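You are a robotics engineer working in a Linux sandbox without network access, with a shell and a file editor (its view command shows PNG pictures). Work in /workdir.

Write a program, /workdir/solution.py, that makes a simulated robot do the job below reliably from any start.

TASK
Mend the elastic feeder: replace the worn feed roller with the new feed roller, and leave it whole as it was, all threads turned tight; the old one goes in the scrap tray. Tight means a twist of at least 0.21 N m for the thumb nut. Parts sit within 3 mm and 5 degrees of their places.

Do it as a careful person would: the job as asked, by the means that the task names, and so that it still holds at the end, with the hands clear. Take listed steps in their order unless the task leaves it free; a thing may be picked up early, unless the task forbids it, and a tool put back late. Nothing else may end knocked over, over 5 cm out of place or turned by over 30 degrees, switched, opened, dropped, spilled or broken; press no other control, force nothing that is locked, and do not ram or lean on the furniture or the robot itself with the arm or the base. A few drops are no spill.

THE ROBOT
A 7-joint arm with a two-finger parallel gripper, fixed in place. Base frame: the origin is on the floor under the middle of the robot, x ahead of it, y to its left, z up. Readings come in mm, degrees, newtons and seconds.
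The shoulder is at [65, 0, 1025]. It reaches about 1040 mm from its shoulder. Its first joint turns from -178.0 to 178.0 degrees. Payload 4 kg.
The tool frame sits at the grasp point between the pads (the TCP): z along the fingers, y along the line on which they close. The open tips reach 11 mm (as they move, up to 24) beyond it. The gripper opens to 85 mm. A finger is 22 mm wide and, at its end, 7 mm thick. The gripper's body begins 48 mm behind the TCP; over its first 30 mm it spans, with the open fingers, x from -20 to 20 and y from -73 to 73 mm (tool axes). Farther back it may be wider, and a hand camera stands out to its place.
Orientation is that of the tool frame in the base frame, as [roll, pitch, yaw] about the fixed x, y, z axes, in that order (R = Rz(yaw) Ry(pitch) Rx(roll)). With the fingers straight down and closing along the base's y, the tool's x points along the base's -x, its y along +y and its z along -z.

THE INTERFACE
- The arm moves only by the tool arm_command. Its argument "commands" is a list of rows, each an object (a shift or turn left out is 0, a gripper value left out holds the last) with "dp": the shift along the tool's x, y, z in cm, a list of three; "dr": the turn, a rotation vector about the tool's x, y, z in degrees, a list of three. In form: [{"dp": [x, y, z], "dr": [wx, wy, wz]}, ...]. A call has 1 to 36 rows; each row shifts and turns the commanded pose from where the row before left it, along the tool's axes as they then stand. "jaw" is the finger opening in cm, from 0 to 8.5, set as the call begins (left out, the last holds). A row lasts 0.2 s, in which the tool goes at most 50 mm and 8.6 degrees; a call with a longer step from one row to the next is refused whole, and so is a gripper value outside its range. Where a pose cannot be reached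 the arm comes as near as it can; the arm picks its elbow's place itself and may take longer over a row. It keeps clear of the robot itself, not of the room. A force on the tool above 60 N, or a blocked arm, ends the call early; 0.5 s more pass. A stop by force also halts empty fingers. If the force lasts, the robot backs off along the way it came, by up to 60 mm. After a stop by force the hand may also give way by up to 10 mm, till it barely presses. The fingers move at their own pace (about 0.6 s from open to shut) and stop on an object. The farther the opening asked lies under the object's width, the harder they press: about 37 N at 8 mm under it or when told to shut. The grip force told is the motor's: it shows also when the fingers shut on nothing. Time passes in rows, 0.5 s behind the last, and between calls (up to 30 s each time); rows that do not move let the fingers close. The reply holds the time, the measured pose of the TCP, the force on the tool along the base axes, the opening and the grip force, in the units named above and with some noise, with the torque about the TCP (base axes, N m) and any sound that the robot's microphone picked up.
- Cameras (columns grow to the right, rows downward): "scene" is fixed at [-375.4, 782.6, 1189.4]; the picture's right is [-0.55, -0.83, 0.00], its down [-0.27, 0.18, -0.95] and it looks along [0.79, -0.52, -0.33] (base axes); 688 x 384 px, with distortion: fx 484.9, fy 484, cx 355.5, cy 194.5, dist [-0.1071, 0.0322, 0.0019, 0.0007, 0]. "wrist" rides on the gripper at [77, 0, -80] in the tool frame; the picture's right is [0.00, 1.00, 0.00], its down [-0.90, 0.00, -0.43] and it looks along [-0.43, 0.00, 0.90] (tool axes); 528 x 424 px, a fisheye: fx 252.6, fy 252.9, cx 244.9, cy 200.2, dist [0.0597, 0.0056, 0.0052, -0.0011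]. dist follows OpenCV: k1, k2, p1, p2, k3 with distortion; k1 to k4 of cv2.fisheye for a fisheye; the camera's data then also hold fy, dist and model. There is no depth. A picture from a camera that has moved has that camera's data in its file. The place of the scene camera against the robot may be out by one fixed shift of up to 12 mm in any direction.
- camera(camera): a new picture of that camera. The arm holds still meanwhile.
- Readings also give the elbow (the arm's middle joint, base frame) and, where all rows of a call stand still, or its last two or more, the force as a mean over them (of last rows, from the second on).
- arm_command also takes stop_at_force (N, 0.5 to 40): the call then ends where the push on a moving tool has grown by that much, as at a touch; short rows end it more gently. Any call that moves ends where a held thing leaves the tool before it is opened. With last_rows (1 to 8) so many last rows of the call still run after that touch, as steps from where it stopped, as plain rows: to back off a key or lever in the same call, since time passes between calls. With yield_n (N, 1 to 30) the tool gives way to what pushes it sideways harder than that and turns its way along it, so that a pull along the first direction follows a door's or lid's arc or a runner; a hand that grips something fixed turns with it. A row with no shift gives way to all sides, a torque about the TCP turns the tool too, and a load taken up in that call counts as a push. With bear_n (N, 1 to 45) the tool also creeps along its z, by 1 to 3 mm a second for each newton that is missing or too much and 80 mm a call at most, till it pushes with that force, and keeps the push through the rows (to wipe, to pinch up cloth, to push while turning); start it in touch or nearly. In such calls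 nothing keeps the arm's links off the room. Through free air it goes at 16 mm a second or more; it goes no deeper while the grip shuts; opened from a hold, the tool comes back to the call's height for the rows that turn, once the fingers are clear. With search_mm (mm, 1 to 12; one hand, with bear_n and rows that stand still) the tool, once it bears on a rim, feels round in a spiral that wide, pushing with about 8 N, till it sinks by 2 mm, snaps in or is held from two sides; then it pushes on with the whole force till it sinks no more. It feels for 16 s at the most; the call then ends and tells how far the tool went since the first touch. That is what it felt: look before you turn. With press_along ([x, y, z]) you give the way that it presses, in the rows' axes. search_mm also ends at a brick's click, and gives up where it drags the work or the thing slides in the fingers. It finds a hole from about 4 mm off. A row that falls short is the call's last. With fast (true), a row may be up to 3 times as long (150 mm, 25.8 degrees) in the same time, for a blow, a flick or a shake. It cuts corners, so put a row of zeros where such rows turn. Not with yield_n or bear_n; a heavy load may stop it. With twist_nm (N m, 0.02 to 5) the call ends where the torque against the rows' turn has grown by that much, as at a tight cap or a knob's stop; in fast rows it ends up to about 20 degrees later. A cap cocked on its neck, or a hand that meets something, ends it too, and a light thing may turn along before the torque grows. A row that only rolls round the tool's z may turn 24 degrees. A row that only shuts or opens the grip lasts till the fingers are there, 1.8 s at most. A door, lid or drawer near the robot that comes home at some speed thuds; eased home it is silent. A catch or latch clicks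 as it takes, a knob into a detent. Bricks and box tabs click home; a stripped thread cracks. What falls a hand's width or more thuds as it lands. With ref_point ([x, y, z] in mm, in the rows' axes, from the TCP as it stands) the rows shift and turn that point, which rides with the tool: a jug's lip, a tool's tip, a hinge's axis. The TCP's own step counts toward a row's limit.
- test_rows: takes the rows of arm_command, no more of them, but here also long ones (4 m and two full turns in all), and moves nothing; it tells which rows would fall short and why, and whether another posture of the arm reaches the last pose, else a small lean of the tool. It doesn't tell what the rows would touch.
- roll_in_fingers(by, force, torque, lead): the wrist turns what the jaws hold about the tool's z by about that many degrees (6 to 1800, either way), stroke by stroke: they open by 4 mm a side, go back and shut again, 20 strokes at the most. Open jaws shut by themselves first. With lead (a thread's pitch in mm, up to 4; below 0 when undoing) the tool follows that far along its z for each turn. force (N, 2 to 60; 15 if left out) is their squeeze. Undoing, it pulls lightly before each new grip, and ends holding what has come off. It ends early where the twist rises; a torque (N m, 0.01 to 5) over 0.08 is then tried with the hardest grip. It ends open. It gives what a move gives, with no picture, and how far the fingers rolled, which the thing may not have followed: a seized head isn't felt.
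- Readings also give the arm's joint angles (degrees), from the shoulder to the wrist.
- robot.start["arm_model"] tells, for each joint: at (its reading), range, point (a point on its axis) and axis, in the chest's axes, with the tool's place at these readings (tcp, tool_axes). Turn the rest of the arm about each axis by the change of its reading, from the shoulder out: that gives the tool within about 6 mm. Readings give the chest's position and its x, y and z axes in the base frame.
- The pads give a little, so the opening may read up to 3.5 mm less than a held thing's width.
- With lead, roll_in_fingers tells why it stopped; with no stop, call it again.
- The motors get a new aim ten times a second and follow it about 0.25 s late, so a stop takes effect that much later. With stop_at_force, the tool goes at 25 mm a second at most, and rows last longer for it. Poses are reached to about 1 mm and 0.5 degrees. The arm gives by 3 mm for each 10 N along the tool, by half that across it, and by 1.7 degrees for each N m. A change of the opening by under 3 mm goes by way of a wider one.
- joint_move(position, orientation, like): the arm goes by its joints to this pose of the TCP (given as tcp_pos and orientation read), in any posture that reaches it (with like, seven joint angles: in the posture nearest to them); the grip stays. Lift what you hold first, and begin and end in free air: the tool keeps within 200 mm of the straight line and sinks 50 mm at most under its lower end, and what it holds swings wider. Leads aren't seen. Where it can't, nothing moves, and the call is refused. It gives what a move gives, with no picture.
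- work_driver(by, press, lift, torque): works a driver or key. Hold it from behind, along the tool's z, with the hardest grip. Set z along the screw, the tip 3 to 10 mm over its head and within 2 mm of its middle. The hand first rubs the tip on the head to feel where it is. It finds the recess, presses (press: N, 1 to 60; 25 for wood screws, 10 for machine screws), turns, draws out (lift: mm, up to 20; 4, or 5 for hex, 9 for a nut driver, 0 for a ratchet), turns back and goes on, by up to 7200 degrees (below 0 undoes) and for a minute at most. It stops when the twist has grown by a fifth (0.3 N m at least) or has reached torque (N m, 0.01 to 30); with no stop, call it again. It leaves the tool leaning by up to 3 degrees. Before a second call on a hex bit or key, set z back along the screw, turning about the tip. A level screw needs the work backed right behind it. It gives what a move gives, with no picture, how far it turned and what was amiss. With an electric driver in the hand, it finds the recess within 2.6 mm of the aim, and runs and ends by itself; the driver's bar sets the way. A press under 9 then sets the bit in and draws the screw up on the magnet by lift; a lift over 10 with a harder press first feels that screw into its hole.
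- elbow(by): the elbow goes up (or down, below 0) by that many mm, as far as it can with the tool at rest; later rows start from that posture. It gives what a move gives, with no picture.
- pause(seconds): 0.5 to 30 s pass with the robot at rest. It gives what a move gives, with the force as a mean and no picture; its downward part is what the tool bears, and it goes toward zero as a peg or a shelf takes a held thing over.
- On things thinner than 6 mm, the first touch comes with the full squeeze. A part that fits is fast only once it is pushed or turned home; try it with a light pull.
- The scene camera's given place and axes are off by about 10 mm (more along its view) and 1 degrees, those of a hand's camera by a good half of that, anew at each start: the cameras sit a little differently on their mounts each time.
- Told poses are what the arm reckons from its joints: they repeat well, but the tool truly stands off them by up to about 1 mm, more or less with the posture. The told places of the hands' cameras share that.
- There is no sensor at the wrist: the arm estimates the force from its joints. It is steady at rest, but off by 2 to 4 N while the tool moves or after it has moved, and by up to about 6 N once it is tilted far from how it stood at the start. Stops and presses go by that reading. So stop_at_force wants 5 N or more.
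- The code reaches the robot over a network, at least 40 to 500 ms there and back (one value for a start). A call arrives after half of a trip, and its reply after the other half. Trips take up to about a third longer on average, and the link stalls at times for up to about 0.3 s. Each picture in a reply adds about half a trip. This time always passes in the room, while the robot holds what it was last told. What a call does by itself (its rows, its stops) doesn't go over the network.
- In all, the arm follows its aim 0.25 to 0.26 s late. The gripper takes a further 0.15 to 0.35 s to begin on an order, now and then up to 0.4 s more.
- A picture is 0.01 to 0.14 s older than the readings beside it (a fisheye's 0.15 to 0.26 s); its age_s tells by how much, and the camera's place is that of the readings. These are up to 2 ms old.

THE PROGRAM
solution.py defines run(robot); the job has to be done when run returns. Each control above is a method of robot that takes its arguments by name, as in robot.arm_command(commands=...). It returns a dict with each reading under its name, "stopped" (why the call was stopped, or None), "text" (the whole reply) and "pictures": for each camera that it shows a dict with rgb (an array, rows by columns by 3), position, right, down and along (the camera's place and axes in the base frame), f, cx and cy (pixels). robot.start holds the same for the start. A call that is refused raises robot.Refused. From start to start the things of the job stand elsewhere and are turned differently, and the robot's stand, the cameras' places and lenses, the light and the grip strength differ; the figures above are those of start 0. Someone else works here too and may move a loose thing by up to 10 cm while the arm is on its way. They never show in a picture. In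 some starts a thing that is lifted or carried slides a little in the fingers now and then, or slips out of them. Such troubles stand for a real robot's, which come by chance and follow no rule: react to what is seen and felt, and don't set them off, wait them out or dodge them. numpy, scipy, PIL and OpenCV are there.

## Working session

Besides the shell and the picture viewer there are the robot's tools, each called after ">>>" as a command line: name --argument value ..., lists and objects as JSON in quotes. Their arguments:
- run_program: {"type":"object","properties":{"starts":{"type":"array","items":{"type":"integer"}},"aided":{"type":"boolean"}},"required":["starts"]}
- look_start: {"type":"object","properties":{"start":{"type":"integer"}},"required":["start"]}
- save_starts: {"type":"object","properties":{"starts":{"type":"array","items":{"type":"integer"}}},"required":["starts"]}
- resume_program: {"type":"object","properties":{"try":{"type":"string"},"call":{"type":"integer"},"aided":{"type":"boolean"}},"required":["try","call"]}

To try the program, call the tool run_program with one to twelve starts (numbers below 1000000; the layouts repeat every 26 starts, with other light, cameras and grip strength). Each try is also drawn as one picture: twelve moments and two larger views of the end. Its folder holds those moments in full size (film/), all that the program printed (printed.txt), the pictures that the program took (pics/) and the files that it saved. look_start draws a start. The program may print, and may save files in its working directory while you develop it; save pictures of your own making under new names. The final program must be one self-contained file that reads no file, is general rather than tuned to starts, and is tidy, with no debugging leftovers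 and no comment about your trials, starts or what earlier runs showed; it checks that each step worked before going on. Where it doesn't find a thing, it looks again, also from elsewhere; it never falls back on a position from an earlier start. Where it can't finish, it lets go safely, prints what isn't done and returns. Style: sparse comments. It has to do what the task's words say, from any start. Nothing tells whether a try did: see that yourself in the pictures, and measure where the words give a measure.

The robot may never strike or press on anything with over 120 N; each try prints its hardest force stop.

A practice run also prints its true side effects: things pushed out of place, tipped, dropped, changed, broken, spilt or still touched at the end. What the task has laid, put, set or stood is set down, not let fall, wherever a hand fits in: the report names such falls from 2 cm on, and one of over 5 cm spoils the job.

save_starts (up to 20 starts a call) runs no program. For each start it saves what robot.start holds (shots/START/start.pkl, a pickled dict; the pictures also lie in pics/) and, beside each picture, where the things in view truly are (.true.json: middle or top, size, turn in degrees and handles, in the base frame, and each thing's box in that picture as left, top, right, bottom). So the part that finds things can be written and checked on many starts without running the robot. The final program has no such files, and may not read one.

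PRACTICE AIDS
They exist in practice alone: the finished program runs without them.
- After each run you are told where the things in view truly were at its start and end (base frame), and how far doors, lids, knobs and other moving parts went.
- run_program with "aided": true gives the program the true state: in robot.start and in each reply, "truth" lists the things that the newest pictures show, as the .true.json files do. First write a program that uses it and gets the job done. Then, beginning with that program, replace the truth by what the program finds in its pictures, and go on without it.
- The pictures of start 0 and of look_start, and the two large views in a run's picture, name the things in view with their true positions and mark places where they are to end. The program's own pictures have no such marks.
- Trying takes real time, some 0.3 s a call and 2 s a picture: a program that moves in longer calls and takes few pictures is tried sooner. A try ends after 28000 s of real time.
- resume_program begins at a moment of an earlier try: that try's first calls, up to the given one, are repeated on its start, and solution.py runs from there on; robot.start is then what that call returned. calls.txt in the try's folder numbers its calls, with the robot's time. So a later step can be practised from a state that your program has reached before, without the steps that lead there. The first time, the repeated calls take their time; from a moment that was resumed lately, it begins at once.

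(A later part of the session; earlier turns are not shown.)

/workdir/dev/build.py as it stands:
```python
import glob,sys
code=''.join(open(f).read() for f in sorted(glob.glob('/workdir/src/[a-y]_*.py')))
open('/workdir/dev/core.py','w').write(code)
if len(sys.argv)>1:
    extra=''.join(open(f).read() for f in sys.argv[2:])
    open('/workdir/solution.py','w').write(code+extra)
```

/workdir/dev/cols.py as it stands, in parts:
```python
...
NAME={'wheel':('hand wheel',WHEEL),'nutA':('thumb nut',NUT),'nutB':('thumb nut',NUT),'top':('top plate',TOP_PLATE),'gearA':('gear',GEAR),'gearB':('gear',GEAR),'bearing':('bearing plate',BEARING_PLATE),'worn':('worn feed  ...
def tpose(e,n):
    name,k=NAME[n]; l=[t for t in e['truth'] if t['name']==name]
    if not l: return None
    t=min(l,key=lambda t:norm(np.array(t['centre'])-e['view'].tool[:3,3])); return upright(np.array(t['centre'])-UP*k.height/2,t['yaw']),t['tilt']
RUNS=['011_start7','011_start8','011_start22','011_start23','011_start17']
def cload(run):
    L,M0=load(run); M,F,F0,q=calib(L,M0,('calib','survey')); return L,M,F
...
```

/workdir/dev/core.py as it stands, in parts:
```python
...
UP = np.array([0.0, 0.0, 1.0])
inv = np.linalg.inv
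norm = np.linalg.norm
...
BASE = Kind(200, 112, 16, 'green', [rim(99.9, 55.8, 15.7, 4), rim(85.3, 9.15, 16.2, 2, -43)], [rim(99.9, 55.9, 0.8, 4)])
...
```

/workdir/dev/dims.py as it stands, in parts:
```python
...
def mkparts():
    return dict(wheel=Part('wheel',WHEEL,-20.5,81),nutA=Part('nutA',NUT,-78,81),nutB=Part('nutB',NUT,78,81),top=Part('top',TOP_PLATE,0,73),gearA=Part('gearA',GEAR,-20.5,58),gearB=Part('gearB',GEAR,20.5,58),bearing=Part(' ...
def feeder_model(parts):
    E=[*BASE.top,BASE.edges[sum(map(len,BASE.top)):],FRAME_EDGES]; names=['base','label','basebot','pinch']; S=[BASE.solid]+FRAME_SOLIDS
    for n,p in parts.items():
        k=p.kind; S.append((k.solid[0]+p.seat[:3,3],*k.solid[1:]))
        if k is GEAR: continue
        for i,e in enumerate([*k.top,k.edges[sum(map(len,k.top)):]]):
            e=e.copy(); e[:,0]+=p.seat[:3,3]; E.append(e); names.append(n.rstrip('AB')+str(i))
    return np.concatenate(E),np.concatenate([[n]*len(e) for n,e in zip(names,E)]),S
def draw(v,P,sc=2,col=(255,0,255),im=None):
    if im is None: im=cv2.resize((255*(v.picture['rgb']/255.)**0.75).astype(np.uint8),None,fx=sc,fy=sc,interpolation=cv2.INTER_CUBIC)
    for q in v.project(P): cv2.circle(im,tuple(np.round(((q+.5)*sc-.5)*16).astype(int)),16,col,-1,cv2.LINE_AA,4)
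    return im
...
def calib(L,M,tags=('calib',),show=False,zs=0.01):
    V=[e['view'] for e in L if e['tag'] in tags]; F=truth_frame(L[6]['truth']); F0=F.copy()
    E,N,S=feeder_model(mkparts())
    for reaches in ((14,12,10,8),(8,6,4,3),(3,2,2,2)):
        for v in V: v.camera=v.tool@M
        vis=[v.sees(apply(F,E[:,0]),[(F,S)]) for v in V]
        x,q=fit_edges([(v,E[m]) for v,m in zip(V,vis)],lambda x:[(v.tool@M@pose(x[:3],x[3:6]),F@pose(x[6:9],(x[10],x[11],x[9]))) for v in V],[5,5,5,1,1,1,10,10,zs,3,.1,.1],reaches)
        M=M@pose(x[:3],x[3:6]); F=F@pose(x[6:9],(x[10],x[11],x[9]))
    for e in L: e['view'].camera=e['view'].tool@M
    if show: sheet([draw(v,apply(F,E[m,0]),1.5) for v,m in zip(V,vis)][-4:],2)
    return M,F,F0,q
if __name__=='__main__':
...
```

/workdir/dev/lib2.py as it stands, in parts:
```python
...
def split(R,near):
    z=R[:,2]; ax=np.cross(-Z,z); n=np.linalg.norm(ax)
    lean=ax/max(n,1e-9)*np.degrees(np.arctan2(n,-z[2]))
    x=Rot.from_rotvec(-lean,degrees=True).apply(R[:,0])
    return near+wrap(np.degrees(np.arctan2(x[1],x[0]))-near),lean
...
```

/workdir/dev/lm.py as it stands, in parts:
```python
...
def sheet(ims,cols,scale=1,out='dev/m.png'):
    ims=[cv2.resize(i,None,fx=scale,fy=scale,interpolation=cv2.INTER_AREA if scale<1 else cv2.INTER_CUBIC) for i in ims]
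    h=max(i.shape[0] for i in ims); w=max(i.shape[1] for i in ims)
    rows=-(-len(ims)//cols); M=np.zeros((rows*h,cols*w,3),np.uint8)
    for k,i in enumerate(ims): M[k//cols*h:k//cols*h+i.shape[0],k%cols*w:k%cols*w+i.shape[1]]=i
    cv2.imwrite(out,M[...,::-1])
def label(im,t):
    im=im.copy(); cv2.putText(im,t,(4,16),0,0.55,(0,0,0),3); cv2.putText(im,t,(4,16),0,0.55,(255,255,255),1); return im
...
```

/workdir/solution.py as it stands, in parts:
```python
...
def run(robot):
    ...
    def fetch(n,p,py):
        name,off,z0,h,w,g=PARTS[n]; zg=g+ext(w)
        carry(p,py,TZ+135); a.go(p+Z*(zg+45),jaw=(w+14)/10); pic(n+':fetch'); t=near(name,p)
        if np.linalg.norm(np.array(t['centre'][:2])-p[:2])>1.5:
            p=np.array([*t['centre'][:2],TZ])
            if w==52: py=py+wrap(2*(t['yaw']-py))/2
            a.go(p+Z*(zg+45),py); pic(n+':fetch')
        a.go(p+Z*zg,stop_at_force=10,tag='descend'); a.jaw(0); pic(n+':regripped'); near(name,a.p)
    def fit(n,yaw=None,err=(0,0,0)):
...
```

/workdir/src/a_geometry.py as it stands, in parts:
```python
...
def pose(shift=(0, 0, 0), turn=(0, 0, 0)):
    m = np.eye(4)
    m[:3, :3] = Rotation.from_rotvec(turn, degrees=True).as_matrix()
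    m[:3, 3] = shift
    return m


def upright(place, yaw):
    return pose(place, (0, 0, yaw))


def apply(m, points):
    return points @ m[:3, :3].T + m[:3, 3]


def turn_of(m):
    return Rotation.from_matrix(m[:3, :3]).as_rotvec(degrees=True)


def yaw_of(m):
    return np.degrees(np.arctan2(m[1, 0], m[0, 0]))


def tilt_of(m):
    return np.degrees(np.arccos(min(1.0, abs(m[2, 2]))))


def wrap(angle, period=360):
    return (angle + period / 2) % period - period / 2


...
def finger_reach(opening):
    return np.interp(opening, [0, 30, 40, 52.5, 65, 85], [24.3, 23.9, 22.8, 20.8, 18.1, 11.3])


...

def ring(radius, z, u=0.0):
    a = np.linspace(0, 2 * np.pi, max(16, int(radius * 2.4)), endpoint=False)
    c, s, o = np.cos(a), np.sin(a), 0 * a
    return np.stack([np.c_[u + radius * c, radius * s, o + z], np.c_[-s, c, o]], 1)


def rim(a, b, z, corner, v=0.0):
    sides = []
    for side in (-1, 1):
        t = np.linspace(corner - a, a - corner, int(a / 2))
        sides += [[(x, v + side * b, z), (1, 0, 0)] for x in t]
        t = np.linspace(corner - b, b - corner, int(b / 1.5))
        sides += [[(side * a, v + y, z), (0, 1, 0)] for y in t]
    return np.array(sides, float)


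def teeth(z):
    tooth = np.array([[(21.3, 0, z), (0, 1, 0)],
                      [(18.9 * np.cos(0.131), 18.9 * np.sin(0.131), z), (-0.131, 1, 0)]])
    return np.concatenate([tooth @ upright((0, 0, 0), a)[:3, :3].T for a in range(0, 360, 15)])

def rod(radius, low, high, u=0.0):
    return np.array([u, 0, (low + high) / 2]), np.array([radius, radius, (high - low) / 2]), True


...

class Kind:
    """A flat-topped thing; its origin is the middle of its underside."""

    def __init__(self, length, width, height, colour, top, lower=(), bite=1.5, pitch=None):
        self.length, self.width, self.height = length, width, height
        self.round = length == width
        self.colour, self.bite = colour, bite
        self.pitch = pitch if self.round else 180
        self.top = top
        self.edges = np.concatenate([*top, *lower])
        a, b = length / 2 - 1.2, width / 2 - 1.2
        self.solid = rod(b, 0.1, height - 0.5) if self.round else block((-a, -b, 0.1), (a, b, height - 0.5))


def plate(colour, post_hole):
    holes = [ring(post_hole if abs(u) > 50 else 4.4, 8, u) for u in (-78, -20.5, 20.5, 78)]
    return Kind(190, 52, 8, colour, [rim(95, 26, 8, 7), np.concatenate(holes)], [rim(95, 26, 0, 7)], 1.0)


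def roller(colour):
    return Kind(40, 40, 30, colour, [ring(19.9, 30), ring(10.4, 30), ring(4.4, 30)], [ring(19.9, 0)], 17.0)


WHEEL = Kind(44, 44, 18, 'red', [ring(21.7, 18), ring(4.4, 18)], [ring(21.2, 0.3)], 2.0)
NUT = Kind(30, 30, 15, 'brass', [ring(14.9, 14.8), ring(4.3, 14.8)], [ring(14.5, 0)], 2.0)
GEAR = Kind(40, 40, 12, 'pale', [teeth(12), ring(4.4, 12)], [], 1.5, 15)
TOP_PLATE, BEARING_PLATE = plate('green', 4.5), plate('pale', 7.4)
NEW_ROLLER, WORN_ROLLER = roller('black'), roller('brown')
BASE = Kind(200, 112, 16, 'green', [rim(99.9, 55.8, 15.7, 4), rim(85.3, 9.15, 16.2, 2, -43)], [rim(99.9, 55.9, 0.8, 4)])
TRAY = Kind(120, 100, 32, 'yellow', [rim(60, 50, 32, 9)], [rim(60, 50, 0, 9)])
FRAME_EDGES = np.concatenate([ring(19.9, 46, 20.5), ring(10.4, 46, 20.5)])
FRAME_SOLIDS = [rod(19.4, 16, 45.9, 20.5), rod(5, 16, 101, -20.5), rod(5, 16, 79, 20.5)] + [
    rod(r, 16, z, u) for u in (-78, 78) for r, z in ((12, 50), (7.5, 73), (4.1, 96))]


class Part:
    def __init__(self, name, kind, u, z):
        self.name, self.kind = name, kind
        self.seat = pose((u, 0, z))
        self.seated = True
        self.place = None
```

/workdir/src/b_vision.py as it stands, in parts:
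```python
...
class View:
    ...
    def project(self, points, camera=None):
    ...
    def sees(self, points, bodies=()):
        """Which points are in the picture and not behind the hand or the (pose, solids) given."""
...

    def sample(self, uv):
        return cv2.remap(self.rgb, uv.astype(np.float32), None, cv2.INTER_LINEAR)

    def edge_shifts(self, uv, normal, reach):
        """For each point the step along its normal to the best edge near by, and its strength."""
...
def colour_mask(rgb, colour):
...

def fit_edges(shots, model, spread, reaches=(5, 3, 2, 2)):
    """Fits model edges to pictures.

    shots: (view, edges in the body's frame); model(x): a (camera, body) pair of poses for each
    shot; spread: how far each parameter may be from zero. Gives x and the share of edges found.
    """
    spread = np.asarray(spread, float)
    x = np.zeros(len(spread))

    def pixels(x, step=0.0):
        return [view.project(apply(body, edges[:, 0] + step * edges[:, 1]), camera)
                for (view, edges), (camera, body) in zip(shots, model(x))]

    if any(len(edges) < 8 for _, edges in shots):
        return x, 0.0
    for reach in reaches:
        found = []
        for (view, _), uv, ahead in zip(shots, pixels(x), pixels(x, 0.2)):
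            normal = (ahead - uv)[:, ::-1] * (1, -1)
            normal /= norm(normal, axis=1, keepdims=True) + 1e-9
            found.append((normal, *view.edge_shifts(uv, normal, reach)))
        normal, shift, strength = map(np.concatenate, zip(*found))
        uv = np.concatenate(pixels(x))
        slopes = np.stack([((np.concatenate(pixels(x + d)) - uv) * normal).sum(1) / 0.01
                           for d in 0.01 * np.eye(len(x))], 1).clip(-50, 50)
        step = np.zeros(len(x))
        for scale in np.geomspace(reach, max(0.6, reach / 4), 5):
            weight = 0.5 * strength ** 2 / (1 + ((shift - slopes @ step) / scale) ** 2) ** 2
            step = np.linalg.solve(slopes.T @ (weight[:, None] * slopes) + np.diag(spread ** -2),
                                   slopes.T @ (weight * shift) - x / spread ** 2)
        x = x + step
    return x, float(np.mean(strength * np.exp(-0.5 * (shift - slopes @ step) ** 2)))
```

```bash
cd /workdir; python3 - <<'E'
s=open('src/b_vision.py').read()
s=s.replace("def fit_edges(shots, model, spread, reaches=(5, 3, 2, 2)):","def fit_edges(shots, model, spread, reaches, start=None):")
s=s.replace("    x = np.zeros(len(spread))\n","    x = np.zeros(len(spread)) if start is None else start\n")
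s+='''

def ground_grid(centre, span, step):
    g = np.arange(-span, span + step / 2, step)
    return np.dstack([*np.meshgrid(centre[0] + g, centre[1] + g, indexing='ij'), np.zeros((len(g), len(g)))])


def correlate(image, kernel):
    return cv2.filter2D(image.astype(np.float32), -1, kernel.astype(np.float32), borderType=cv2.BORDER_CONSTANT)


def on_face(kind, x, y):
    if kind.round:
        r = np.hypot(x, y)
        return (r < kind.width / 2 - 2) & (r > (12 if kind.height > 25 else 6))
    inside = (np.abs(x) < kind.length / 2 - 2) & (np.abs(y) < kind.width / 2 - 2)
    return inside & (y > -33) if kind is BASE else inside


def matches(view, kind, centre, span, yaws=None, bodies=(), count=3):
    """Upright poses, at the height of centre, where the kind's top face matches the picture."""
    step = float(np.clip(norm(view.camera[:3, 3] - centre) / 230, 0.6, 1.6)) * (1 if kind.round else 1.3)
    half = int(np.hypot(kind.length, 0 if kind.round else kind.width) / 2 / step) + 5
    grid = ground_grid(centre, span + half * step, step) + UP * (centre[2] + kind.height)
    flat = view.sample(view.project(grid))
    seen = cv2.resize(view.sees(grid[::3, ::3], bodies).astype(np.uint8), grid.shape[:2])
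    seen = cv2.erode(seen, np.ones((3, 3)))
    dx, dy = (g / (flat.mean(2, keepdims=True) + 30) for g in np.gradient(flat, axis=(0, 1)))
    gain = seen / ((dx * dx + dy * dy).sum(2) + 0.06 ** 2)
    grain = gain * (dx * dx - dy * dy).sum(2), gain * (2 * dx * dy).sum(2)
    colour = colour_mask(flat, kind.colour) * seen + 0.5 * (1 - seen)
    local = ground_grid((0, 0), half * step, step)
    if yaws is None:
        yaws = np.arange(0, kind.pitch, 2.5) if kind.pitch else [0.0]
    best, best_yaw = np.zeros(seen.shape), np.zeros(seen.shape)
    for yaw in yaws:
        turn = upright((0, 0, 0), yaw)[:3, :3]
        kernels = np.zeros((2, *local.shape[:2]))
        for edges in kind.top:
            point, tangent = edges[:, 0] @ turn.T, edges[:, 1] @ turn.T
            twice = 2 * np.arctan2(tangent[:, 1], tangent[:, 0])
            cell = tuple(np.round(point[:, :2] / step).astype(int).T + half)
            for kernel, part in zip(kernels, (np.cos(twice), np.sin(twice))):
                np.add.at(kernel, cell, -part / len(edges) / len(kind.top))
        face = on_face(kind, *np.moveaxis((local @ turn)[..., :2], 2, 0))
        score = sum(correlate(g, cv2.GaussianBlur(k, (0, 0), 0.6)) for g, k in zip(grain, kernels))
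        score *= correlate(colour, face / face.sum())
        best_yaw[score > best] = yaw
        best = np.maximum(best, score)
    best[norm(grid[..., :2] - centre[:2], axis=2) > span] = 0
    found = []
    while len(found) < count and best.max() > 0.1:
        cell = np.unravel_index(best.argmax(), best.shape)
        found.append(upright(grid[cell] - UP * kind.height, best_yaw[cell]))
        best[norm(grid - grid[cell], axis=2) < 6] = 0
    return found


def colour_share(view, kind, place, bodies=()):
    face = ground_grid((0, 0), kind.length / 2, kind.width / 16).reshape(-1, 3) + UP * kind.height
    face = apply(place, face[on_face(kind, face[:, 0], face[:, 1])])
    face = face[view.sees(face, bodies)]
    return colour_mask(view.sample(view.project(face)[None]), kind.colour).mean() if len(face) > 9 else 0.0


def refine(view, kind, expected, spread, first=None, bodies=()):
    """The pose near the expected one that fits best, starting at first, and how well it fits (0 to 1)."""
    top = pose(UP * kind.height)
    place = expected if first is None else first
    offset = inv(expected @ top) @ place @ top
    x = np.r_[offset[:3, 3], turn_of(offset)]
    for reaches in ((3, 2), (2, 1.5, 1.5)):
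        seen = view.sees(apply(place, kind.edges[:, 0]), [*bodies, (place, [kind.solid])])
        x, quality = fit_edges([(view, kind.edges[seen])],
                               lambda x: [(view.camera, expected @ top @ pose(x[:3], x[3:]) @ inv(top))],
                               spread, reaches, x)
        place = expected @ top @ pose(x[:3], x[3:]) @ inv(top)
    cover = min(1.0, seen[:len(kind.top[0])].mean() / 0.5)
    return place, quality * cover * colour_share(view, kind, place, bodies)
'''
open('src/b_vision.py','w').write(s)
E
python3 dev/build.py
cat > dev/t_loc.py <<'E'
from cols import *
import time
ims=[]
for run in RUNS:
    L,M,F=cload(run); print(run)
    for e in L:
        if e['tag'].split(':')[-1] not in('fetch','parked'): continue
        n=e['tag'].split(':')[0]; k=NAME[n][1]; T=tpose(e,n); v=e['view']
        if T is None or T[0][2,3]>712: continue
        T=T[0]; t0=time.time()
        C=matches(v,k,T[:3,3],120); R=[refine(v,k,c,[5,5,.3,.3,.3,5 if k.pitch else .01]) for c in C]
        if not R: print(n,'NONE'); continue
        p,q=R[0]; p2,q2=refine(v,k,p,[5,5,5,5,5,5 if k.pitch else .01])
        print('  %-16s'%e['tag'],(p-T)[:3,3],'yaw %.1f'%wrap(yaw_of(p)-yaw_of(T),k.pitch or 1e-3),'q',np.array([r[1] for r in R]),'| free',(p2-T)[:3,3],'%.1f %.2f'%(tilt_of(p2),q2),'t %.1f'%(time.time()-t0))
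E
cd dev; python3 t_loc.py
```

```text
011_start7
  wheel:parked     [-0.56  0.06 -0.05] yaw 0.0 q [0.76 0.18 0.18] | free [-1.19  0.45 -0.99] 0.6 0.79 t 0.1
  nutA:parked      [0.28 0.4  0.03] yaw -0.0 q [0.66 0.16 0.12] | free [1.12 0.36 1.88] 0.7 0.72 t 0.1
  nutB:parked      [-0.56  0.76  0.02] yaw 0.0 q [0.68 0.12 0.26] | free [-0.52  0.58  0.54] 0.9 0.69 t 0.1
  top:parked       [0.39 0.21 0.07] yaw -0.4 q [0.59 0.43 0.38] | free [0.33 0.2  0.66] 0.6 0.60 t 2.1
  gearA:parked     [0.19 0.12 0.03] yaw -0.5 q [0.65 0.21 0.15] | free [ 0.17 -1.24  2.43] 0.3 0.78 t 0.3
  gearB:parked     [-0.45  0.81  0.03] yaw -0.0 q [0.67 0.19 0.15] | free [-0.36  0.05  2.07] 0.6 0.77 t 0.3
  bearing:parked   [-0.37  0.77  0.25] yaw -0.1 q [0.68 0.45 0.42] | free [-0.25  0.77  1.27] 0.3 0.71 t 2.1
  worn:parked      [-0.46 -0.56  0.  ] yaw -0.0 q [0.58 0.19 0.2 ] | free [-0.26  1.34 -1.36] 2.2 0.66 t 0.1
  new:fetch        [ 0.56 -0.43 -0.03] yaw 0.0 q [0.51 0.25 0.16] | free [-0.7   2.34 -3.11] 2.3 0.63 t 0.1
  bearing:fetch    [-0.23  0.72  0.13] yaw -0.1 q [0.67 0.44 0.43] | free [0.05 0.68 0.88] 0.6 0.69 t 2.1
  gearB:fetch      [-0.84  0.58  0.02] yaw -0.0 q [0.67 0.16 0.14] | free [-0.47 -0.17  1.88] 0.3 0.75 t 0.3
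  gearA:fetch      [-0.2  -0.45  0.03] yaw -0.5 q [0.69 0.2  0.19] | free [-0.18 -1.56  2.  ] 0.3 0.78 t 0.3
  top:fetch        [ 0.14  0.56 -0.17] yaw -0.4 q [0.6  0.42 0.38] | free [ 0.04  0.55 -0.52] 0.4 0.61 t 2.5
  nutB:fetch       [-0.87  0.9   0.02] yaw 0.0 q [0.64 0.13 0.27] | free [-0.3   0.53  1.09] 0.5 0.65 t 0.1
  nutA:fetch       [0.12 0.52 0.02] yaw -0.0 q [0.65 0.13 0.1 ] | free [0.89 0.43 1.82] 1.1 0.70 t 0.1
  wheel:fetch      [-0.54 -0.01 -0.06] yaw 0.0 q [0.73 0.18 0.13] | free [-1.4   0.39 -1.37] 0.6 0.76 t 0.1
011_start8
  wheel:parked     [-0.74 -0.91 -0.02] yaw 0.0 q [0.73 0.2  0.12] | free [ 0.05 -0.35 -1.05] 1.6 0.76 t 0.1
  nutA:parked      [ 0.64 -0.57  0.02] yaw -0.0 q [0.65 0.15 0.19] | free [ 1.08 -0.44  1.17] 0.9 0.67 t 0.1
  nutB:parked      [ 0.68 -0.69  0.02] yaw -0.0 q [0.61 0.7  0.3 ] | free [ 1.55 -0.04  2.25] 0.6 0.65 t 0.1
  top:parked       [ 0.45 -0.92  0.08] yaw 0.3 q [0.51 0.39 0.37] | free [ 1.01 -0.33  1.45] 4.3 0.59 t 2.1
  gearA:parked     [ 0.35 -0.76  0.02] yaw -0.5 q [0.67 0.19] | free [ 1.24 -0.42  1.67] 1.1 0.74 t 0.2
  gearB:parked     [0.19 0.41 0.04] yaw -1.0 q [0.76 0.11 0.2 ] | free [-0.36  1.25  2.25] 0.2 0.85 t 0.2
  bearing:parked   [ 0.53 -1.56  0.16] yaw -0.3 q [0.59 0.4  0.34] | free [ 0.58 -1.54  0.58] 0.3 0.61 t 2.1
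  worn:parked      [ 0.94 -1.15 -0.01] yaw 0.0 q [0.6 0.2 0.2] | free [-0.71  0.08 -1.72] 2.4 0.69 t 0.1
  new:fetch        [ 0.14 -1.15 -0.01] yaw 0.0 q [0.55 0.26 0.23] | free [-0.52 -0.75 -1.39] 3.0 0.59 t 0.1
  bearing:fetch    [-0.3  -0.43  0.14] yaw -0.4 q [0.6  0.4  0.34] | free [-0.24 -0.77  0.83] 0.6 0.62 t 2.1
  bearing:fetch    [-0.11 -1.08  0.12] yaw -0.4 q [0.6 0.4 0.3] | free [ 0.02 -1.5   0.89] 0.4 0.62 t 2.1
  gearB:fetch      [0.17 0.12 0.04] yaw -1.0 q [0.74 0.12 0.16] | free [-0.33  0.8   2.26] 0.5 0.84 t 0.2
  gearB:fetch      [0.45 0.23 0.05] yaw -1.0 q [0.75 0.1  0.21] | free [-0.14  1.06  2.28] 0.2 0.85 t 0.2
  gearA:fetch      [-0.31 -0.68  0.02] yaw -0.5 q [0.71 0.19] | free [ 0.19 -0.45  1.19] 0.9 0.74 t 0.2
  top:fetch        [ 0.33 -1.06 -0.05] yaw 0.4 q [0.53 0.4  0.36] | free [ 0.82 -0.61  0.8 ] 3.7 0.56 t 2.1
  nutB:fetch       [-43.87 -16.66   0.01] yaw -0.0 q [0.69 0.61 0.3 ] | free [-43.32 -16.35   0.71] 0.0 0.69 t 0.1
  nutB:fetch       [-0.02 -0.13  0.02] yaw -0.0 q [0.62 0.69 0.28] | free [0.55 0.17 1.32] 0.7 0.64 t 0.1
  nutA:fetch       [ 0.25 -0.27  0.01] yaw -0.0 q [0.62 0.14 0.14] | free [ 0.79 -0.04  1.7 ] 1.1 0.67 t 0.1
  nutA:fetch       [ 0.57 -0.57  0.02] yaw -0.0 q [0.68 0.21 0.14] | free [1.41 0.04 2.08] 0.6 0.70 t 0.1
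  wheel:fetch      [-0.32 -0.15 -0.02] yaw -0.0 q [0.71 0.22 0.13] | free [ 0.47  0.78 -1.46] 1.2 0.73 t 0.1
011_start22
  wheel:parked     [-1.28 -0.49 -0.04] yaw -0.0 q [0.74 0.18 0.17] | free [-0.97  0.63 -1.56] 1.0 0.78 t 0.1
  nutA:parked      [0.46 0.11 0.01] yaw -0.0 q [0.67 0.11 0.12] | free [0.64 0.06 0.57] 0.9 0.67 t 0.1
  nutB:parked      [-0.95 -0.77  0.01] yaw -0.0 q [0.64 0.17 0.13] | free [-0.88 -1.43  1.19] 0.3 0.65 t 0.1
  top:parked       [0.15 0.08 0.  ] yaw -0.3 q [0.61 0.35 0.3 ] | free [ 0.32 -0.39  0.35] 4.2 0.67 t 1.8
  gearA:parked     [-0.36 -0.37  0.04] yaw 0.5 q [0.77 0.21] | free [-0.33 -1.1   1.52] 0.9 0.83 t 0.2
  gearB:parked     [-1.4  -0.58  0.03] yaw -0.5 q [0.78 0.2  0.17] | free [-1.45 -1.32  1.47] 0.1 0.81 t 0.2
  bearing:parked   [-0.2   0.13 -0.11] yaw -0.3 q [0.61 0.33 0.46] | free [-0.45 -0.15  0.05] 6.5 0.70 t 1.7
  worn:parked      [-0.54 -2.37 -0.02] yaw -0.0 q [0.61 0.3  0.22] | free [-0.51  0.22 -2.83] 2.2 0.71 t 0.1
  new:fetch        [-0.17 -1.45 -0.02] yaw -0.0 q [0.56 0.23 0.18] | free [ 0.42  1.67 -3.21] 2.7 0.68 t 0.1
  bearing:fetch    [ 1.09 -1.09  0.11] yaw -0.2 q [0.63 0.32 0.37] | free [ 0.92 -1.51  1.38] 4.7 0.70 t 1.7
  gearB:fetch      [-0.9   0.22  0.03] yaw -0.5 q [0.7  0.19 0.17] | free [-0.93 -0.88  2.14] 0.7 0.79 t 0.2
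  gearA:fetch      [-0.87 -0.28  0.03] yaw 0.5 q [0.74 0.2 ] | free [-0.65 -1.29  2.16] 0.7 0.84 t 0.2
  top:fetch        [ 0.19 -0.06 -0.01] yaw -0.3 q [0.6  0.34 0.28] | free [ 0.56 -0.48  0.59] 4.3 0.67 t 1.8
  nutB:fetch       [-1.36 -0.7   0.01] yaw 0.0 q [0.62 0.2  0.32] | free [-1.51 -1.89  2.46] 1.5 0.66 t 0.1
  nutA:fetch       [-0.14 -0.04  0.02] yaw -0.0 q [0.66 0.14 0.15] | free [0.47 0.21 1.48] 0.8 0.66 t 0.1
  wheel:fetch      [-0.76 -0.2   0.03] yaw -0.0 q [0.77 0.18 0.23] | free [-0.68 -0.02  0.07] 1.0 0.78 t 0.1
011_start23
  wheel:parked     [0.27 0.62 0.01] yaw 0.0 q [0.72 0.17 0.19] | free [-0.07  0.91 -0.34] 1.1 0.74 t 0.1
  nutA:parked      [-0.11  0.86  0.02] yaw -0.0 q [0.68 0.14 0.15] | free [0.2  0.85 1.05] 1.3 0.69 t 0.1
  nutB:parked      [0.13 0.62 0.02] yaw 0.0 q [0.67 0.12] | free [0.08 1.03 1.25] 1.0 0.70 t 0.1
  top:parked       [-0.54  0.75  0.02] yaw -0.4 q [0.56 0.33 0.3 ] | free [-0.8   1.19  0.86] 4.1 0.62 t 2.1
  gearA:parked     [-0.1  -0.17  0.04] yaw 0.5 q [0.75] | free [-0.08 -1.19  2.03] 0.7 0.83 t 0.2
  gearB:parked     [-0.08  0.92  0.03] yaw 1.0 q [0.73 0.32 0.23] | free [1.15 0.29 2.41] 0.5 0.83 t 0.2
  bearing:parked   [0.07 0.29 0.14] yaw -0.5 q [0.53 0.36 0.34] | free [-0.33  1.69  2.69] 6.1 0.67 t 1.9
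  worn:parked      [ 0.5  -0.09 -0.  ] yaw 0.0 q [0.65 0.29 0.22] | free [-0.8   1.18 -1.31] 2.3 0.72 t 0.1
  new:fetch        [ 1.42  0.29 -0.01] yaw -0.0 q [0.6  0.3  0.18] | free [-0.8   1.33 -1.75] 3.0 0.71 t 0.1
  bearing:fetch    [0.08 0.52 0.1 ] yaw -0.4 q [0.56 0.38 0.42] | free [-0.3   1.7   2.22] 6.3 0.67 t 1.9
  gearB:fetch      [-0.17  0.95  0.04] yaw 1.0 q [0.77 0.2  0.16] | free [0.84 0.28 1.97] 0.4 0.82 t 0.2
  gearA:fetch      [-0.22  0.05  0.04] yaw 0.5 q [0.8  0.08] | free [-0.17 -0.58  1.45] 0.2 0.84 t 0.2
  gearA:fetch      [0.18 0.57 0.03] yaw 0.5 q [0.73 0.08] | free [ 0.25 -0.43  2.19] 0.7 0.83 t 0.2
  top:fetch        [-0.49  0.4   0.03] yaw -0.4 q [0.57 0.33 0.27] | free [-0.75  0.85  1.26] 4.5 0.64 t 1.8
  nutB:fetch       [-0.31  0.52  0.02] yaw 0.0 q [0.69 0.14] | free [-0.26  0.97  1.14] 1.0 0.70 t 0.1
  nutA:fetch       [-0.48  0.69  0.01] yaw -0.0 q [0.66 0.13 0.14] | free [-0.36  0.42  0.55] 1.6 0.67 t 0.1
  wheel:fetch      [ 0.53  0.78 -0.  ] yaw 0.0 q [0.71 0.17 0.18] | free [-0.03  1.34 -0.74] 2.0 0.74 t 0.1
011_start17
  wheel:parked     [ 0.42 -0.39 -0.04] yaw -0.0 q [0.71 0.09 0.2 ] | free [ 0.22 -1.18 -1.4 ] 0.5 0.75 t 0.1
  nutA:parked      [ 0.46 -0.24  0.02] yaw -0.0 q [0.66 0.11] | free [0.62 0.54 2.07] 1.1 0.70 t 0.1
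  nutB:parked      [ 0.38 -0.6   0.01] yaw -0.0 q [0.69 0.13 0.13] | free [ 0.44 -0.12  0.8 ] 0.2 0.69 t 0.1
  top:parked       [ 0.5   0.34 -0.07] yaw -0.7 q [0.52 0.31 0.28] | free [ 0.24  0.38 -0.29] 3.2 0.56 t 1.8
  gearA:parked     [ 0.83 -0.59  0.04] yaw -1.5 q [0.77 0.12 0.12] | free [0.83 0.17 2.05] 0.8 0.85 t 0.2
  gearB:parked     [ 0.45 -0.81  0.02] yaw -1.0 q [0.69 0.19 0.17] | free [1.05 0.05 1.91] 0.8 0.74 t 0.2
  bearing:parked   [0.37 0.32 0.09] yaw 0.2 q [0.63 0.31 0.41] | free [-0.27  0.38  1.78] 5.1 0.72 t 1.9
  new:fetch        [ 0.72  0.18 -0.03] yaw -0.0 q [0.55 0.15 0.22] | free [-0.6  -1.85 -2.84] 1.4 0.64 t 0.1
  bearing:fetch    [ 0.56 -0.33  0.11] yaw -0.1 q [0.63 0.31 0.42] | free [-0.05 -0.27  1.45] 4.8 0.72 t 1.8
  bearing:fetch    [ 0.41 -0.16  0.11] yaw -0.1 q [0.62 0.3  0.4 ] | free [-0.28 -0.09  2.19] 5.8 0.74 t 1.8
  gearB:fetch      [ 0.44 -1.16  0.02] yaw -1.0 q [0.65 0.19 0.15] | free [ 0.85 -0.79  1.58] 1.1 0.70 t 0.2
  gearA:fetch      [ 0.98 -0.88  0.03] yaw -1.5 q [0.71 0.06 0.12] | free [0.76 0.04 2.57] 0.8 0.83 t 0.2
  top:fetch        [ 0.42  0.15 -0.  ] yaw -0.6 q [0.53 0.28 0.32] | free [0.15 0.68 1.17] 3.0 0.57 t 1.8
  nutB:fetch       [ 0.2  -1.14  0.01] yaw 0.0 q [0.7  0.16 0.12] | free [ 0.42 -0.74  0.9 ] 1.0 0.71 t 0.1
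  nutA:fetch       [ 0.27 -0.23  0.02] yaw -0.0 q [0.64 0.13 0.14] | free [0.57 0.55 2.46] 1.4 0.71 t 0.1
  wheel:fetch      [ 0.5  -0.05 -0.03] yaw -0.0 q [0.68 0.17 0.09] | free [ 0.33 -0.92 -1.27] 0.7 0.70 t 0.1
```

```bash
cd /workdir; python3 - <<'E'
s=open('src/a_geometry.py').read()
a=s.index("def rim("); b=s.index("def rod(")
s=s[:a]+'''def rim(a, b, z, corner, v=0.0):
    sides = []
    for s in (-1, 1):
        sides += [[(x, v + s * b, z), (-s, 0, 0)] for x in np.linspace(corner - a, a - corner, int(a / 2))]
        sides += [[(s * a, v + y, z), (0, s, 0)] for y in np.linspace(corner - b, b - corner, int(b / 1.5))]
    return np.array(sides, float)


def teeth(z):
    return np.concatenate([ring(21.6, z, count=48)[::2], ring(19.2, z, count=48)[1::2]])


'''+s[b:]
s=s.replace('''def ring(radius, z, u=0.0):
    a = np.linspace(0, 2 * np.pi, max(16, int(radius * 2.4)), endpoint=False)''','''def ring(radius, z, u=0.0, count=None):
    a = np.linspace(0, 2 * np.pi, count or max(20, int(radius * 2.4)), endpoint=False)''')
a=s.index("class Kind:"); b=s.index("class Part:")
s=s[:a]+'''class Kind:
    """A flat-topped thing, with its origin in the middle of its underside.

    top: the edges of its top face, the outline first; foot: the outline of its underside;
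    bite: how far above its underside the finger tips hold it; pitch: the turn that leaves it alike.
    """

    def __init__(self, size, colour, top, foot=None, bite=1.5, pitch=None):
        self.length, self.width, self.height = size
        self.round = self.length == self.width
        self.colour, self.top, self.foot, self.bite, self.pitch = colour, top, foot, bite, pitch
        half = np.array([self.length / 2 + 1, self.width / 2 + 1, self.height / 2 - 0.6])
        self.solids = [(UP * self.height / 2, half, self.round)]


def plate(colour, post_hole):
    holes = np.concatenate([ring(post_hole if abs(u) > 50 else 4.4, 8, u) for u in (-78, -20.5, 20.5, 78)])
    return Kind((190, 52, 8), colour, [rim(95, 26, 8, 7), holes], rim(95, 26, 0, 7), 1.0, 180)


def roller(colour):
    return Kind((40, 40, 30), colour, [ring(19.9, 30), ring(10.4, 30), ring(4.4, 30)], ring(19.9, 0), 17.0)


WHEEL = Kind((44, 44, 18), 'red', [ring(21.7, 18), ring(4.4, 18)], ring(21.2, 0.3, count=52), 2.0)
NUT = Kind((30, 30, 15), 'brass', [ring(14.9, 14.8), ring(4.3, 14.8)], ring(14.5, 0, count=35), 2.0)
GEAR = Kind((40, 40, 12), 'pale', [teeth(12), ring(4.4, 12)], pitch=15)
TOP_PLATE, BEARING_PLATE = plate('green', 4.5), plate('pale', 7.4)
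NEW_ROLLER, WORN_ROLLER, PINCH_ROLLER = roller('black'), roller('brown'), roller('red')
BASE = Kind((200, 112, 16), 'green', [rim(99.9, 55.8, 15.7, 4), rim(85.3, 9.15, 16.2, 2, -43)],
            rim(99.9, 55.8, 0.8, 4), pitch=360)
TRAY = Kind((120, 100, 32), 'yellow', [rim(60, 50, 32, 9)], rim(60, 50, 0, 9), pitch=180)
SHAFTS = [rod(5, 16, 101, -20.5), rod(5, 16, 79, 20.5)] + [
    rod(r, 16, z, u) for u in (-78, 78) for r, z in ((12, 50), (8, 73), (5, 96))]


'''+s[b:]
open('src/a_geometry.py','w').write(s)
s=open('src/b_vision.py').read()
s=s.replace('''    def sample(self, uv):''','''    def edges_of(self, kind, place, bodies=()):
        """The kind's edges that show at this place, in its own frame, with the number of each one's group."""
        edges = [*kind.top, *([] if kind.foot is None else [kind.foot])]
        use = [np.ones(len(e), bool) for e in edges]
        if kind.foot is not None:
            ray = apply(inv(place), self.camera[:3, 3]) - kind.foot[:, 0]
            facing = (np.cross(kind.foot[:, 1], UP) * ray).sum(1)
            wall = kind.height * self.picture['f'] * facing / (ray * ray).sum(1)
            use[0], use[-1] = (wall < 0.5) | (wall > 3.5), wall >= 0.5
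        group = np.concatenate([np.full(len(e), i) for i, e in enumerate(edges)])
        edges = np.concatenate(edges)
        use = np.concatenate(use) & self.sees(apply(place, edges[:, 0]), bodies)
        return edges[use], group[use]

    def sample(self, uv):''')
s=s.replace("Gives x and the share of edges found.","Gives x and how well each edge was found.")
s=s.replace("""    if any(len(edges) < 8 for _, edges in shots):
        return x, 0.0
""","")
s=s.replace("return x, float(np.mean(strength * np.exp(-0.5 * (shift - slopes @ step) ** 2)))","return x, strength * np.exp(-0.5 * (shift - slopes @ step) ** 2)")
s=s.replace("""        seen = view.sees(apply(place, kind.edges[:, 0]), [*bodies, (place, [kind.solid])])
        x, quality = fit_edges([(view, kind.edges[seen])],
                               lambda x: [(view.camera, expected @ top @ pose(x[:3], x[3:]) @ inv(top))],
                               spread, reaches, x)
        place = expected @ top @ pose(x[:3], x[3:]) @ inv(top)
    cover = min(1.0, seen[:len(kind.top[0])].mean() / 0.5)
    return place, quality * cover * colour_share(view, kind, place, bodies)
""","""        edges, group = view.edges_of(kind, place, bodies)
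        if len(edges) < 16:
            return place, 0.0
        x, found = fit_edges([(view, edges)], lambda x: [(view.camera, placed(x))], spread, reaches, x)
        place = placed(x)
    shares = [found[group == i].sum() / max((group == i).sum(), 0.4 * len(e)) for i, e in enumerate(kind.top)]
    return place, np.prod(shares) ** (1 / len(shares)) * colour_share(view, kind, place, bodies)
""")
s=s.replace("""    top = pose(UP * kind.height)
    place = expected if""","""    top = pose(UP * kind.height)

    def placed(x):
        return expected @ top @ pose(x[:3], x[3:]) @ inv(top)

    place = expected if""")
open('src/b_vision.py','w').write(s)
s=open('dev/dims.py').read()
a=s.index("def feeder_model"); b=s.index("def draw")
s=s[:a]+'''def feeder_edges(v,F,parts):
    items=[(BASE,np.eye(4)),(PINCH_ROLLER,pose((20.5,0,16)))]+[(p.kind,p.seat) for p in parts.values()]
    out=[]
    for i,(k,seat) in enumerate(items):
        if k is GEAR: continue
        e,g=v.edges_of(k,F@seat,[(F,SHAFTS)]+[(F@s,o.solids) for j,(o,s) in enumerate(items) if j!=i])
        e[:,0]+=seat[:3,3]; out.append(e)
    return np.concatenate(out)
'''+s[b:]
s=s.replace("    E,N,S=feeder_model(mkparts())\n","").replace("vis=[v.sees(apply(F,E[:,0]),[(F,S)]) for v in V]","vis=[feeder_edges(v,F,mkparts()) for v in V]").replace("[(v,E[m]) for v,m in zip(V,vis)]","list(zip(V,vis))").replace("E[m,0]","m[:,0]").replace("return M,F,F0,q","return M,F,F0,q.mean()")
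open('dev/dims.py','w').write(s)
E
python3 dev/build.py
cat > dev/dims3.py <<'E'
from cols import *
res={}
for run in RUNS:
    L,M,F=cload(run)
    for e in L:
        t=e['tag'].split(':')[-1]
        if t not in('fetch','parked','gripped','regripped'): continue
        n=e['tag'].split(':')[0]; k=NAME[n][1]; T=tpose(e,n); v=e['view']
        if T is None or T[1]>1: continue
        T=T[0]; z=[zz for zz in (704,708,720,754,762,777,785) if abs(zz-T[2,3])<1]
        if not z: continue
        T[2,3]=z[0]+(0.3 if t=='regripped' else 0)
        B=[(F,SHAFTS)] if t=='gripped' else []
        C=matches(v,k,T[:3,3],6,bodies=B,count=1,yaws=None if k.round else [yaw_of(T)])
        if not C: print('none',run,e['tag']); continue
        p,q=refine(v,k,C[0],[5,5,.01,.01,.01,5 if k.pitch else .01],bodies=B)
        E,G=v.edges_of(k,p,B)
        if k is GEAR: G=G+2*((G==0)&(norm(E[:,0,:2],axis=1)<20.5))
        if not k.round: G=G+2*((G==1)&(abs(E[:,0,0])>50))
        for g in np.unique(G):
            ee=E[G==g]; P=apply(p,ee[:,0]); out=np.cross(ee[:,1],UP)@p[:3,:3].T
            uv=v.project(P); tn=v.project(P+0.2*ee[:,1]@p[:3,:3].T)-uv; nn=tn[:,::-1]*(1,-1); nn/=norm(nn,axis=1,keepdims=True)
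            s,w=v.edge_shifts(uv,nn,2); J=np.stack([((v.project(P+0.1*d)-uv)*nn).sum(1)/0.1 for d in (out,UP)],1)
            ok=(w>0.4)&(abs(s)<1.8)
            if ok.sum()<8: continue
            x=np.linalg.solve(J[ok].T@J[ok]+np.eye(2)*1e-2,J[ok].T@s[ok])
            res.setdefault((n.rstrip('AB'),int(g),'held' if 'grip' in t else 'far'),[]).append([*x,np.mean(w),ok.mean(),q])
for g,v in sorted(res.items()): print(g,len(v),np.mean(v,0),np.std(v,0)[:2])
E
cd dev; python3 dims3.py
```

```text
none 011_start8 gearA:gripped
none 011_start22 gearA:gripped
none 011_start22 gearB:gripped
none 011_start23 gearA:gripped
none 011_start23 gearB:gripped
none 011_start17 bearing:gripped
none 011_start17 worn:parked
('bearing', 0, 'far') 12 [-0.17  1.66  0.83  0.93  0.76] [0.47 2.28]
('bearing', 0, 'held') 9 [-0.35  1.68  0.81  0.92  0.4 ] [0.44 1.55]
('bearing', 1, 'far') 12 [0.11 0.01 0.96 1.   0.76] [0.12 0.31]
('bearing', 1, 'held') 5 [ 0.2  -0.18  0.95  0.97  0.69] [0.11 0.15]
('bearing', 3, 'far') 12 [-0.23  0.52  0.92  0.96  0.76] [0.27 4.53]
('bearing', 3, 'held') 5 [-0.22  0.59  0.91  0.81  0.69] [0.19 2.14]
('gear', 0, 'far') 22 [ 0.05 -0.11  0.86  0.99  0.82] [0.07 0.13]
('gear', 0, 'held') 12 [ 0.13 -0.12  0.71  0.89  0.53] [0.16 0.21]
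('gear', 1, 'far') 22 [-0.34  0.16  0.96  1.    0.82] [0.06 0.11]
('gear', 1, 'held') 9 [-0.24  0.01  0.94  1.    0.68] [0.05 0.07]
('gear', 2, 'far') 22 [0.14 0.19 0.86 0.98 0.82] [0.06 0.19]
('gear', 2, 'held') 12 [0.03 0.02 0.77 0.93 0.53] [0.05 0.17]
('new', 0, 'far') 5 [-0.38  0.6   0.72  0.8   0.65] [0.08 0.26]
('new', 0, 'held') 5 [-0.2  -0.11  0.64  0.63  0.62] [0.18 0.15]
('new', 1, 'far') 5 [0.54 1.01 0.93 0.86 0.65] [0.04 0.37]
('new', 1, 'held') 5 [0.25 0.64 0.88 0.76 0.62] [0.05 0.09]
('new', 2, 'far') 5 [-0.17  0.19  0.96  1.    0.65] [0.1 0.3]
('new', 2, 'held') 5 [-0.15  0.09  0.96  1.    0.62] [0.06 0.17]
('new', 3, 'far') 4 [-1.05 -1.58  0.7   0.52  0.66] [0.15 0.74]
('new', 3, 'held') 2 [-0.84 -2.06  0.46  0.49  0.61] [0.1  0.84]
('nut', 0, 'far') 22 [0.17 0.19 0.86 1.   0.83] [0.09 0.15]
('nut', 0, 'held') 10 [0.05 0.02 0.83 0.98 0.74] [0.09 0.07]
('nut', 1, 'far') 22 [-0.05 -0.24  0.95  1.    0.83] [0.11 0.17]
('nut', 1, 'held') 10 [0.17 0.   0.94 0.99 0.74] [0.08 0.11]
('nut', 2, 'far') 6 [0.13 0.62 0.47 0.62 0.82] [0.58 1.84]
('top', 0, 'far') 10 [-0.23  1.57  0.65  0.9   0.71] [0.32 1.73]
('top', 0, 'held') 10 [-0.21  1.05  0.73  0.9   0.52] [0.2  0.81]
('top', 1, 'far') 10 [ 0.22 -0.17  0.93  1.    0.71] [0.13 0.32]
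('top', 1, 'held') 10 [0.3  0.19 0.9  0.87 0.52] [0.25 0.64]
('top', 3, 'far') 10 [ 0.09 -0.45  0.92  0.98  0.71] [0.16 2.05]
('top', 3, 'held') 5 [ 0.02 -2.03  0.91  1.    0.66] [0.09 2.1 ]
('wheel', 0, 'far') 10 [-0.04 -0.03  0.82  0.99  0.82] [0.09 0.07]
('wheel', 0, 'held') 9 [-0.04 -0.07  0.66  0.78  0.34] [0.07 0.32]
('wheel', 1, 'far') 10 [ 0.04 -0.37  0.93  1.    0.82] [0.15 0.23]
('wheel', 1, 'held') 4 [0.08 0.   0.9  0.97 0.62] [0.13 0.29]
('wheel', 2, 'far') 10 [0.18 2.88 0.78 0.93 0.82] [0.3  1.07]
('wheel', 2, 'held') 6 [0.04 1.2  0.63 0.51 0.38] [0.43 2.21]
('worn', 0, 'far') 4 [-0.09  0.04  0.8   0.97  0.7 ] [0.13 0.14]
('worn', 0, 'held') 5 [-0.16 -0.05  0.63  0.77  0.49] [0.12 0.17]
('worn', 1, 'far') 4 [0.39 1.04 0.75 0.96 0.7 ] [0.07 0.12]
('worn', 1, 'held') 5 [0.25 0.61 0.92 0.93 0.49] [0.06 0.15]
('worn', 2, 'far') 4 [-0.03  0.01  0.94  1.    0.7 ] [0.06 0.11]
('worn', 2, 'held') 1 [0.24 0.41 0.89 1.   0.65] [0. 0.]
('worn', 3, 'far') 4 [-0.34  3.07  0.69  0.59  0.7 ] [0.21 0.66]
```

```bash
cd /workdir; python3 - <<'E'
s=open('src/a_geometry.py').read()
s=s.replace("[ring(19.9, 30), ring(10.4, 30), ring(4.4, 30)], ring(19.9, 0), 17.0)","[ring(19.75, 30), ring(10.7, 30.6), ring(4.3, 30)], bite=17.0)")
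s=s.replace("ring(21.2, 0.3, count=52)","ring(21.3, 2.3, count=52)")
s=s.replace("[ring(14.9, 14.8), ring(4.3, 14.8)]","[ring(15, 14.9), ring(4.35, 14.8)]")
s=s.replace("[teeth(12), ring(4.4, 12)]","[teeth(12), ring(4.15, 12)]").replace("ring(21.6, z, count=48)[::2], ring(19.2, z,","ring(21.7, z, count=48)[::2], ring(19.3, z,")
s=s.replace("else 4.4, 8, u)","else 4.6, 8, u)").replace("plate('green', 4.5), plate('pale', 7.4)","plate('green', 4.6), plate('pale', 7.2)")
open('src/a_geometry.py','w').write(s)
E
python3 dev/build.py
cat > dev/t_hold.py <<'E'
from cols import *
ims=[]
for run in RUNS:
    L,M,F=cload(run); print(run); line=''
    for e in L:
        t=e['tag'].split(':')[-1]
        if t not in('lifted','lowered','regripped','hover'): continue
        n=e['tag'].split(':')[0]; k=NAME[n][1]; T=tpose(e,n); v=e['view']
        if T is None or v.opening<5: continue
        T,tl=T; zg={'wheel':3,'nut':2,'top':1,'gear':1.5,'bearing':1}.get(n.rstrip('AB'),19)+finger_reach(k.width)
        yw=yaw_of(v.tool)
        X=v.tool@pose((0,0,zg),(180,0,0))
        C=matches(v,k,X[:3,3],9,count=2,yaws=yw+np.arange(-7.5,7.5,2.5) if k is GEAR else [yw])
        if not C: print('none',e['tag']); continue
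        sp=[2,.4,3,2,3,8 if k is GEAR else 1 if k.pitch else .01]
        p,q=max([refine(v,k,X,sp,c) for c in C],key=lambda a:a[1])
        c=apply(p,UP*k.height/2); d=v.tool[:3,:3].T@(c-T[:3,3]-UP*k.height/2); h=inv(X)@p
        print('  %-17s'%e['tag'],'err %5.1f %5.1f %5.1f'%tuple(d),'| slide %5.1f %5.1f %5.1f'%tuple(h[:3,3]),'| rot %5.1f %5.1f'%tuple(turn_of(h)[:2]),'true tilt',tl,'q %.2f'%q, 'yaw %.1f'%wrap(yaw_of(p)-yaw_of(T),k.pitch) if k.pitch else '')
        if not k.round and run==RUNS[0]: ims.append(label(draw(v,apply(p,v.edges_of(k,p)[0][:,0]),2)[:800,300:700],e['tag']))
sheet(ims[:8],4)
E
cd dev; python3 t_hold.py > /tmp/o.txt; head -66 /tmp/o.txt; mv dev/m.png m.png 2>/dev/null; ls
```

```text
build.py
cols.py
core.py
dims.py
dims2.py
dims3.py
dv.py
lib0.py
lib1.py
lib2.py
lm.py
m.png
m1.png
m2.png
map0.py
mont.py
reach.py
sc0.png
sc1.png
sc2.png
summ.py
t_hold.py
t_loc.py
v0.py
wr0.png
wr1.png
wr2.pngTraceback (most recent call last):
  File "/workdir/dev/t_hold.py", line 4, in <module>
    L,M,F=cload(run); print(run); line=''
          ~~~~~^^^^^
  File "/workdir/dev/cols.py", line 9, in cload
    L,M0=load(run); M,F,F0,q=calib(L,M0,('calib','survey')); return L,M,F
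                             ~~~~~^^^^^^^^^^^^^^^^^^^^^^^^^
  File "/workdir/dev/dims.py", line 42, in calib
    vis=[feeder_edges(v,F,mkparts()) for v in V]
         ~~~~~~~~~~~~^^^^^^^^^^^^^^^
  File "/workdir/dev/dims.py", line 15, in feeder_edges
    e,g=v.edges_of(k,F@seat,[(F,SHAFTS)]+[(F@s,o.solids) for j,(o,s) in enumerate(items) if j!=i])
        ~~~~~~~~~~^^^^^^^^^^^^^^^^^^^^^^^^^^^^^^^^^^^^^^^^^^^^^^^^^^^^^^^^^^^^^^^^^^^^^^^^^^^^^^^^
  File "/workdir/dev/core.py", line 213, in edges_of
    use = np.concatenate(use) & self.sees(apply(place, edges[:, 0]), bodies)
          ~~~~~~~~~~~~~~~~~~~~^~~~~~~~~~~~~~~~~~~~~~~~~~~~~~~~~~~~~~~~~~~~~~
ValueError: operands could not be broadcast together with shapes (90,) (91,) 
```

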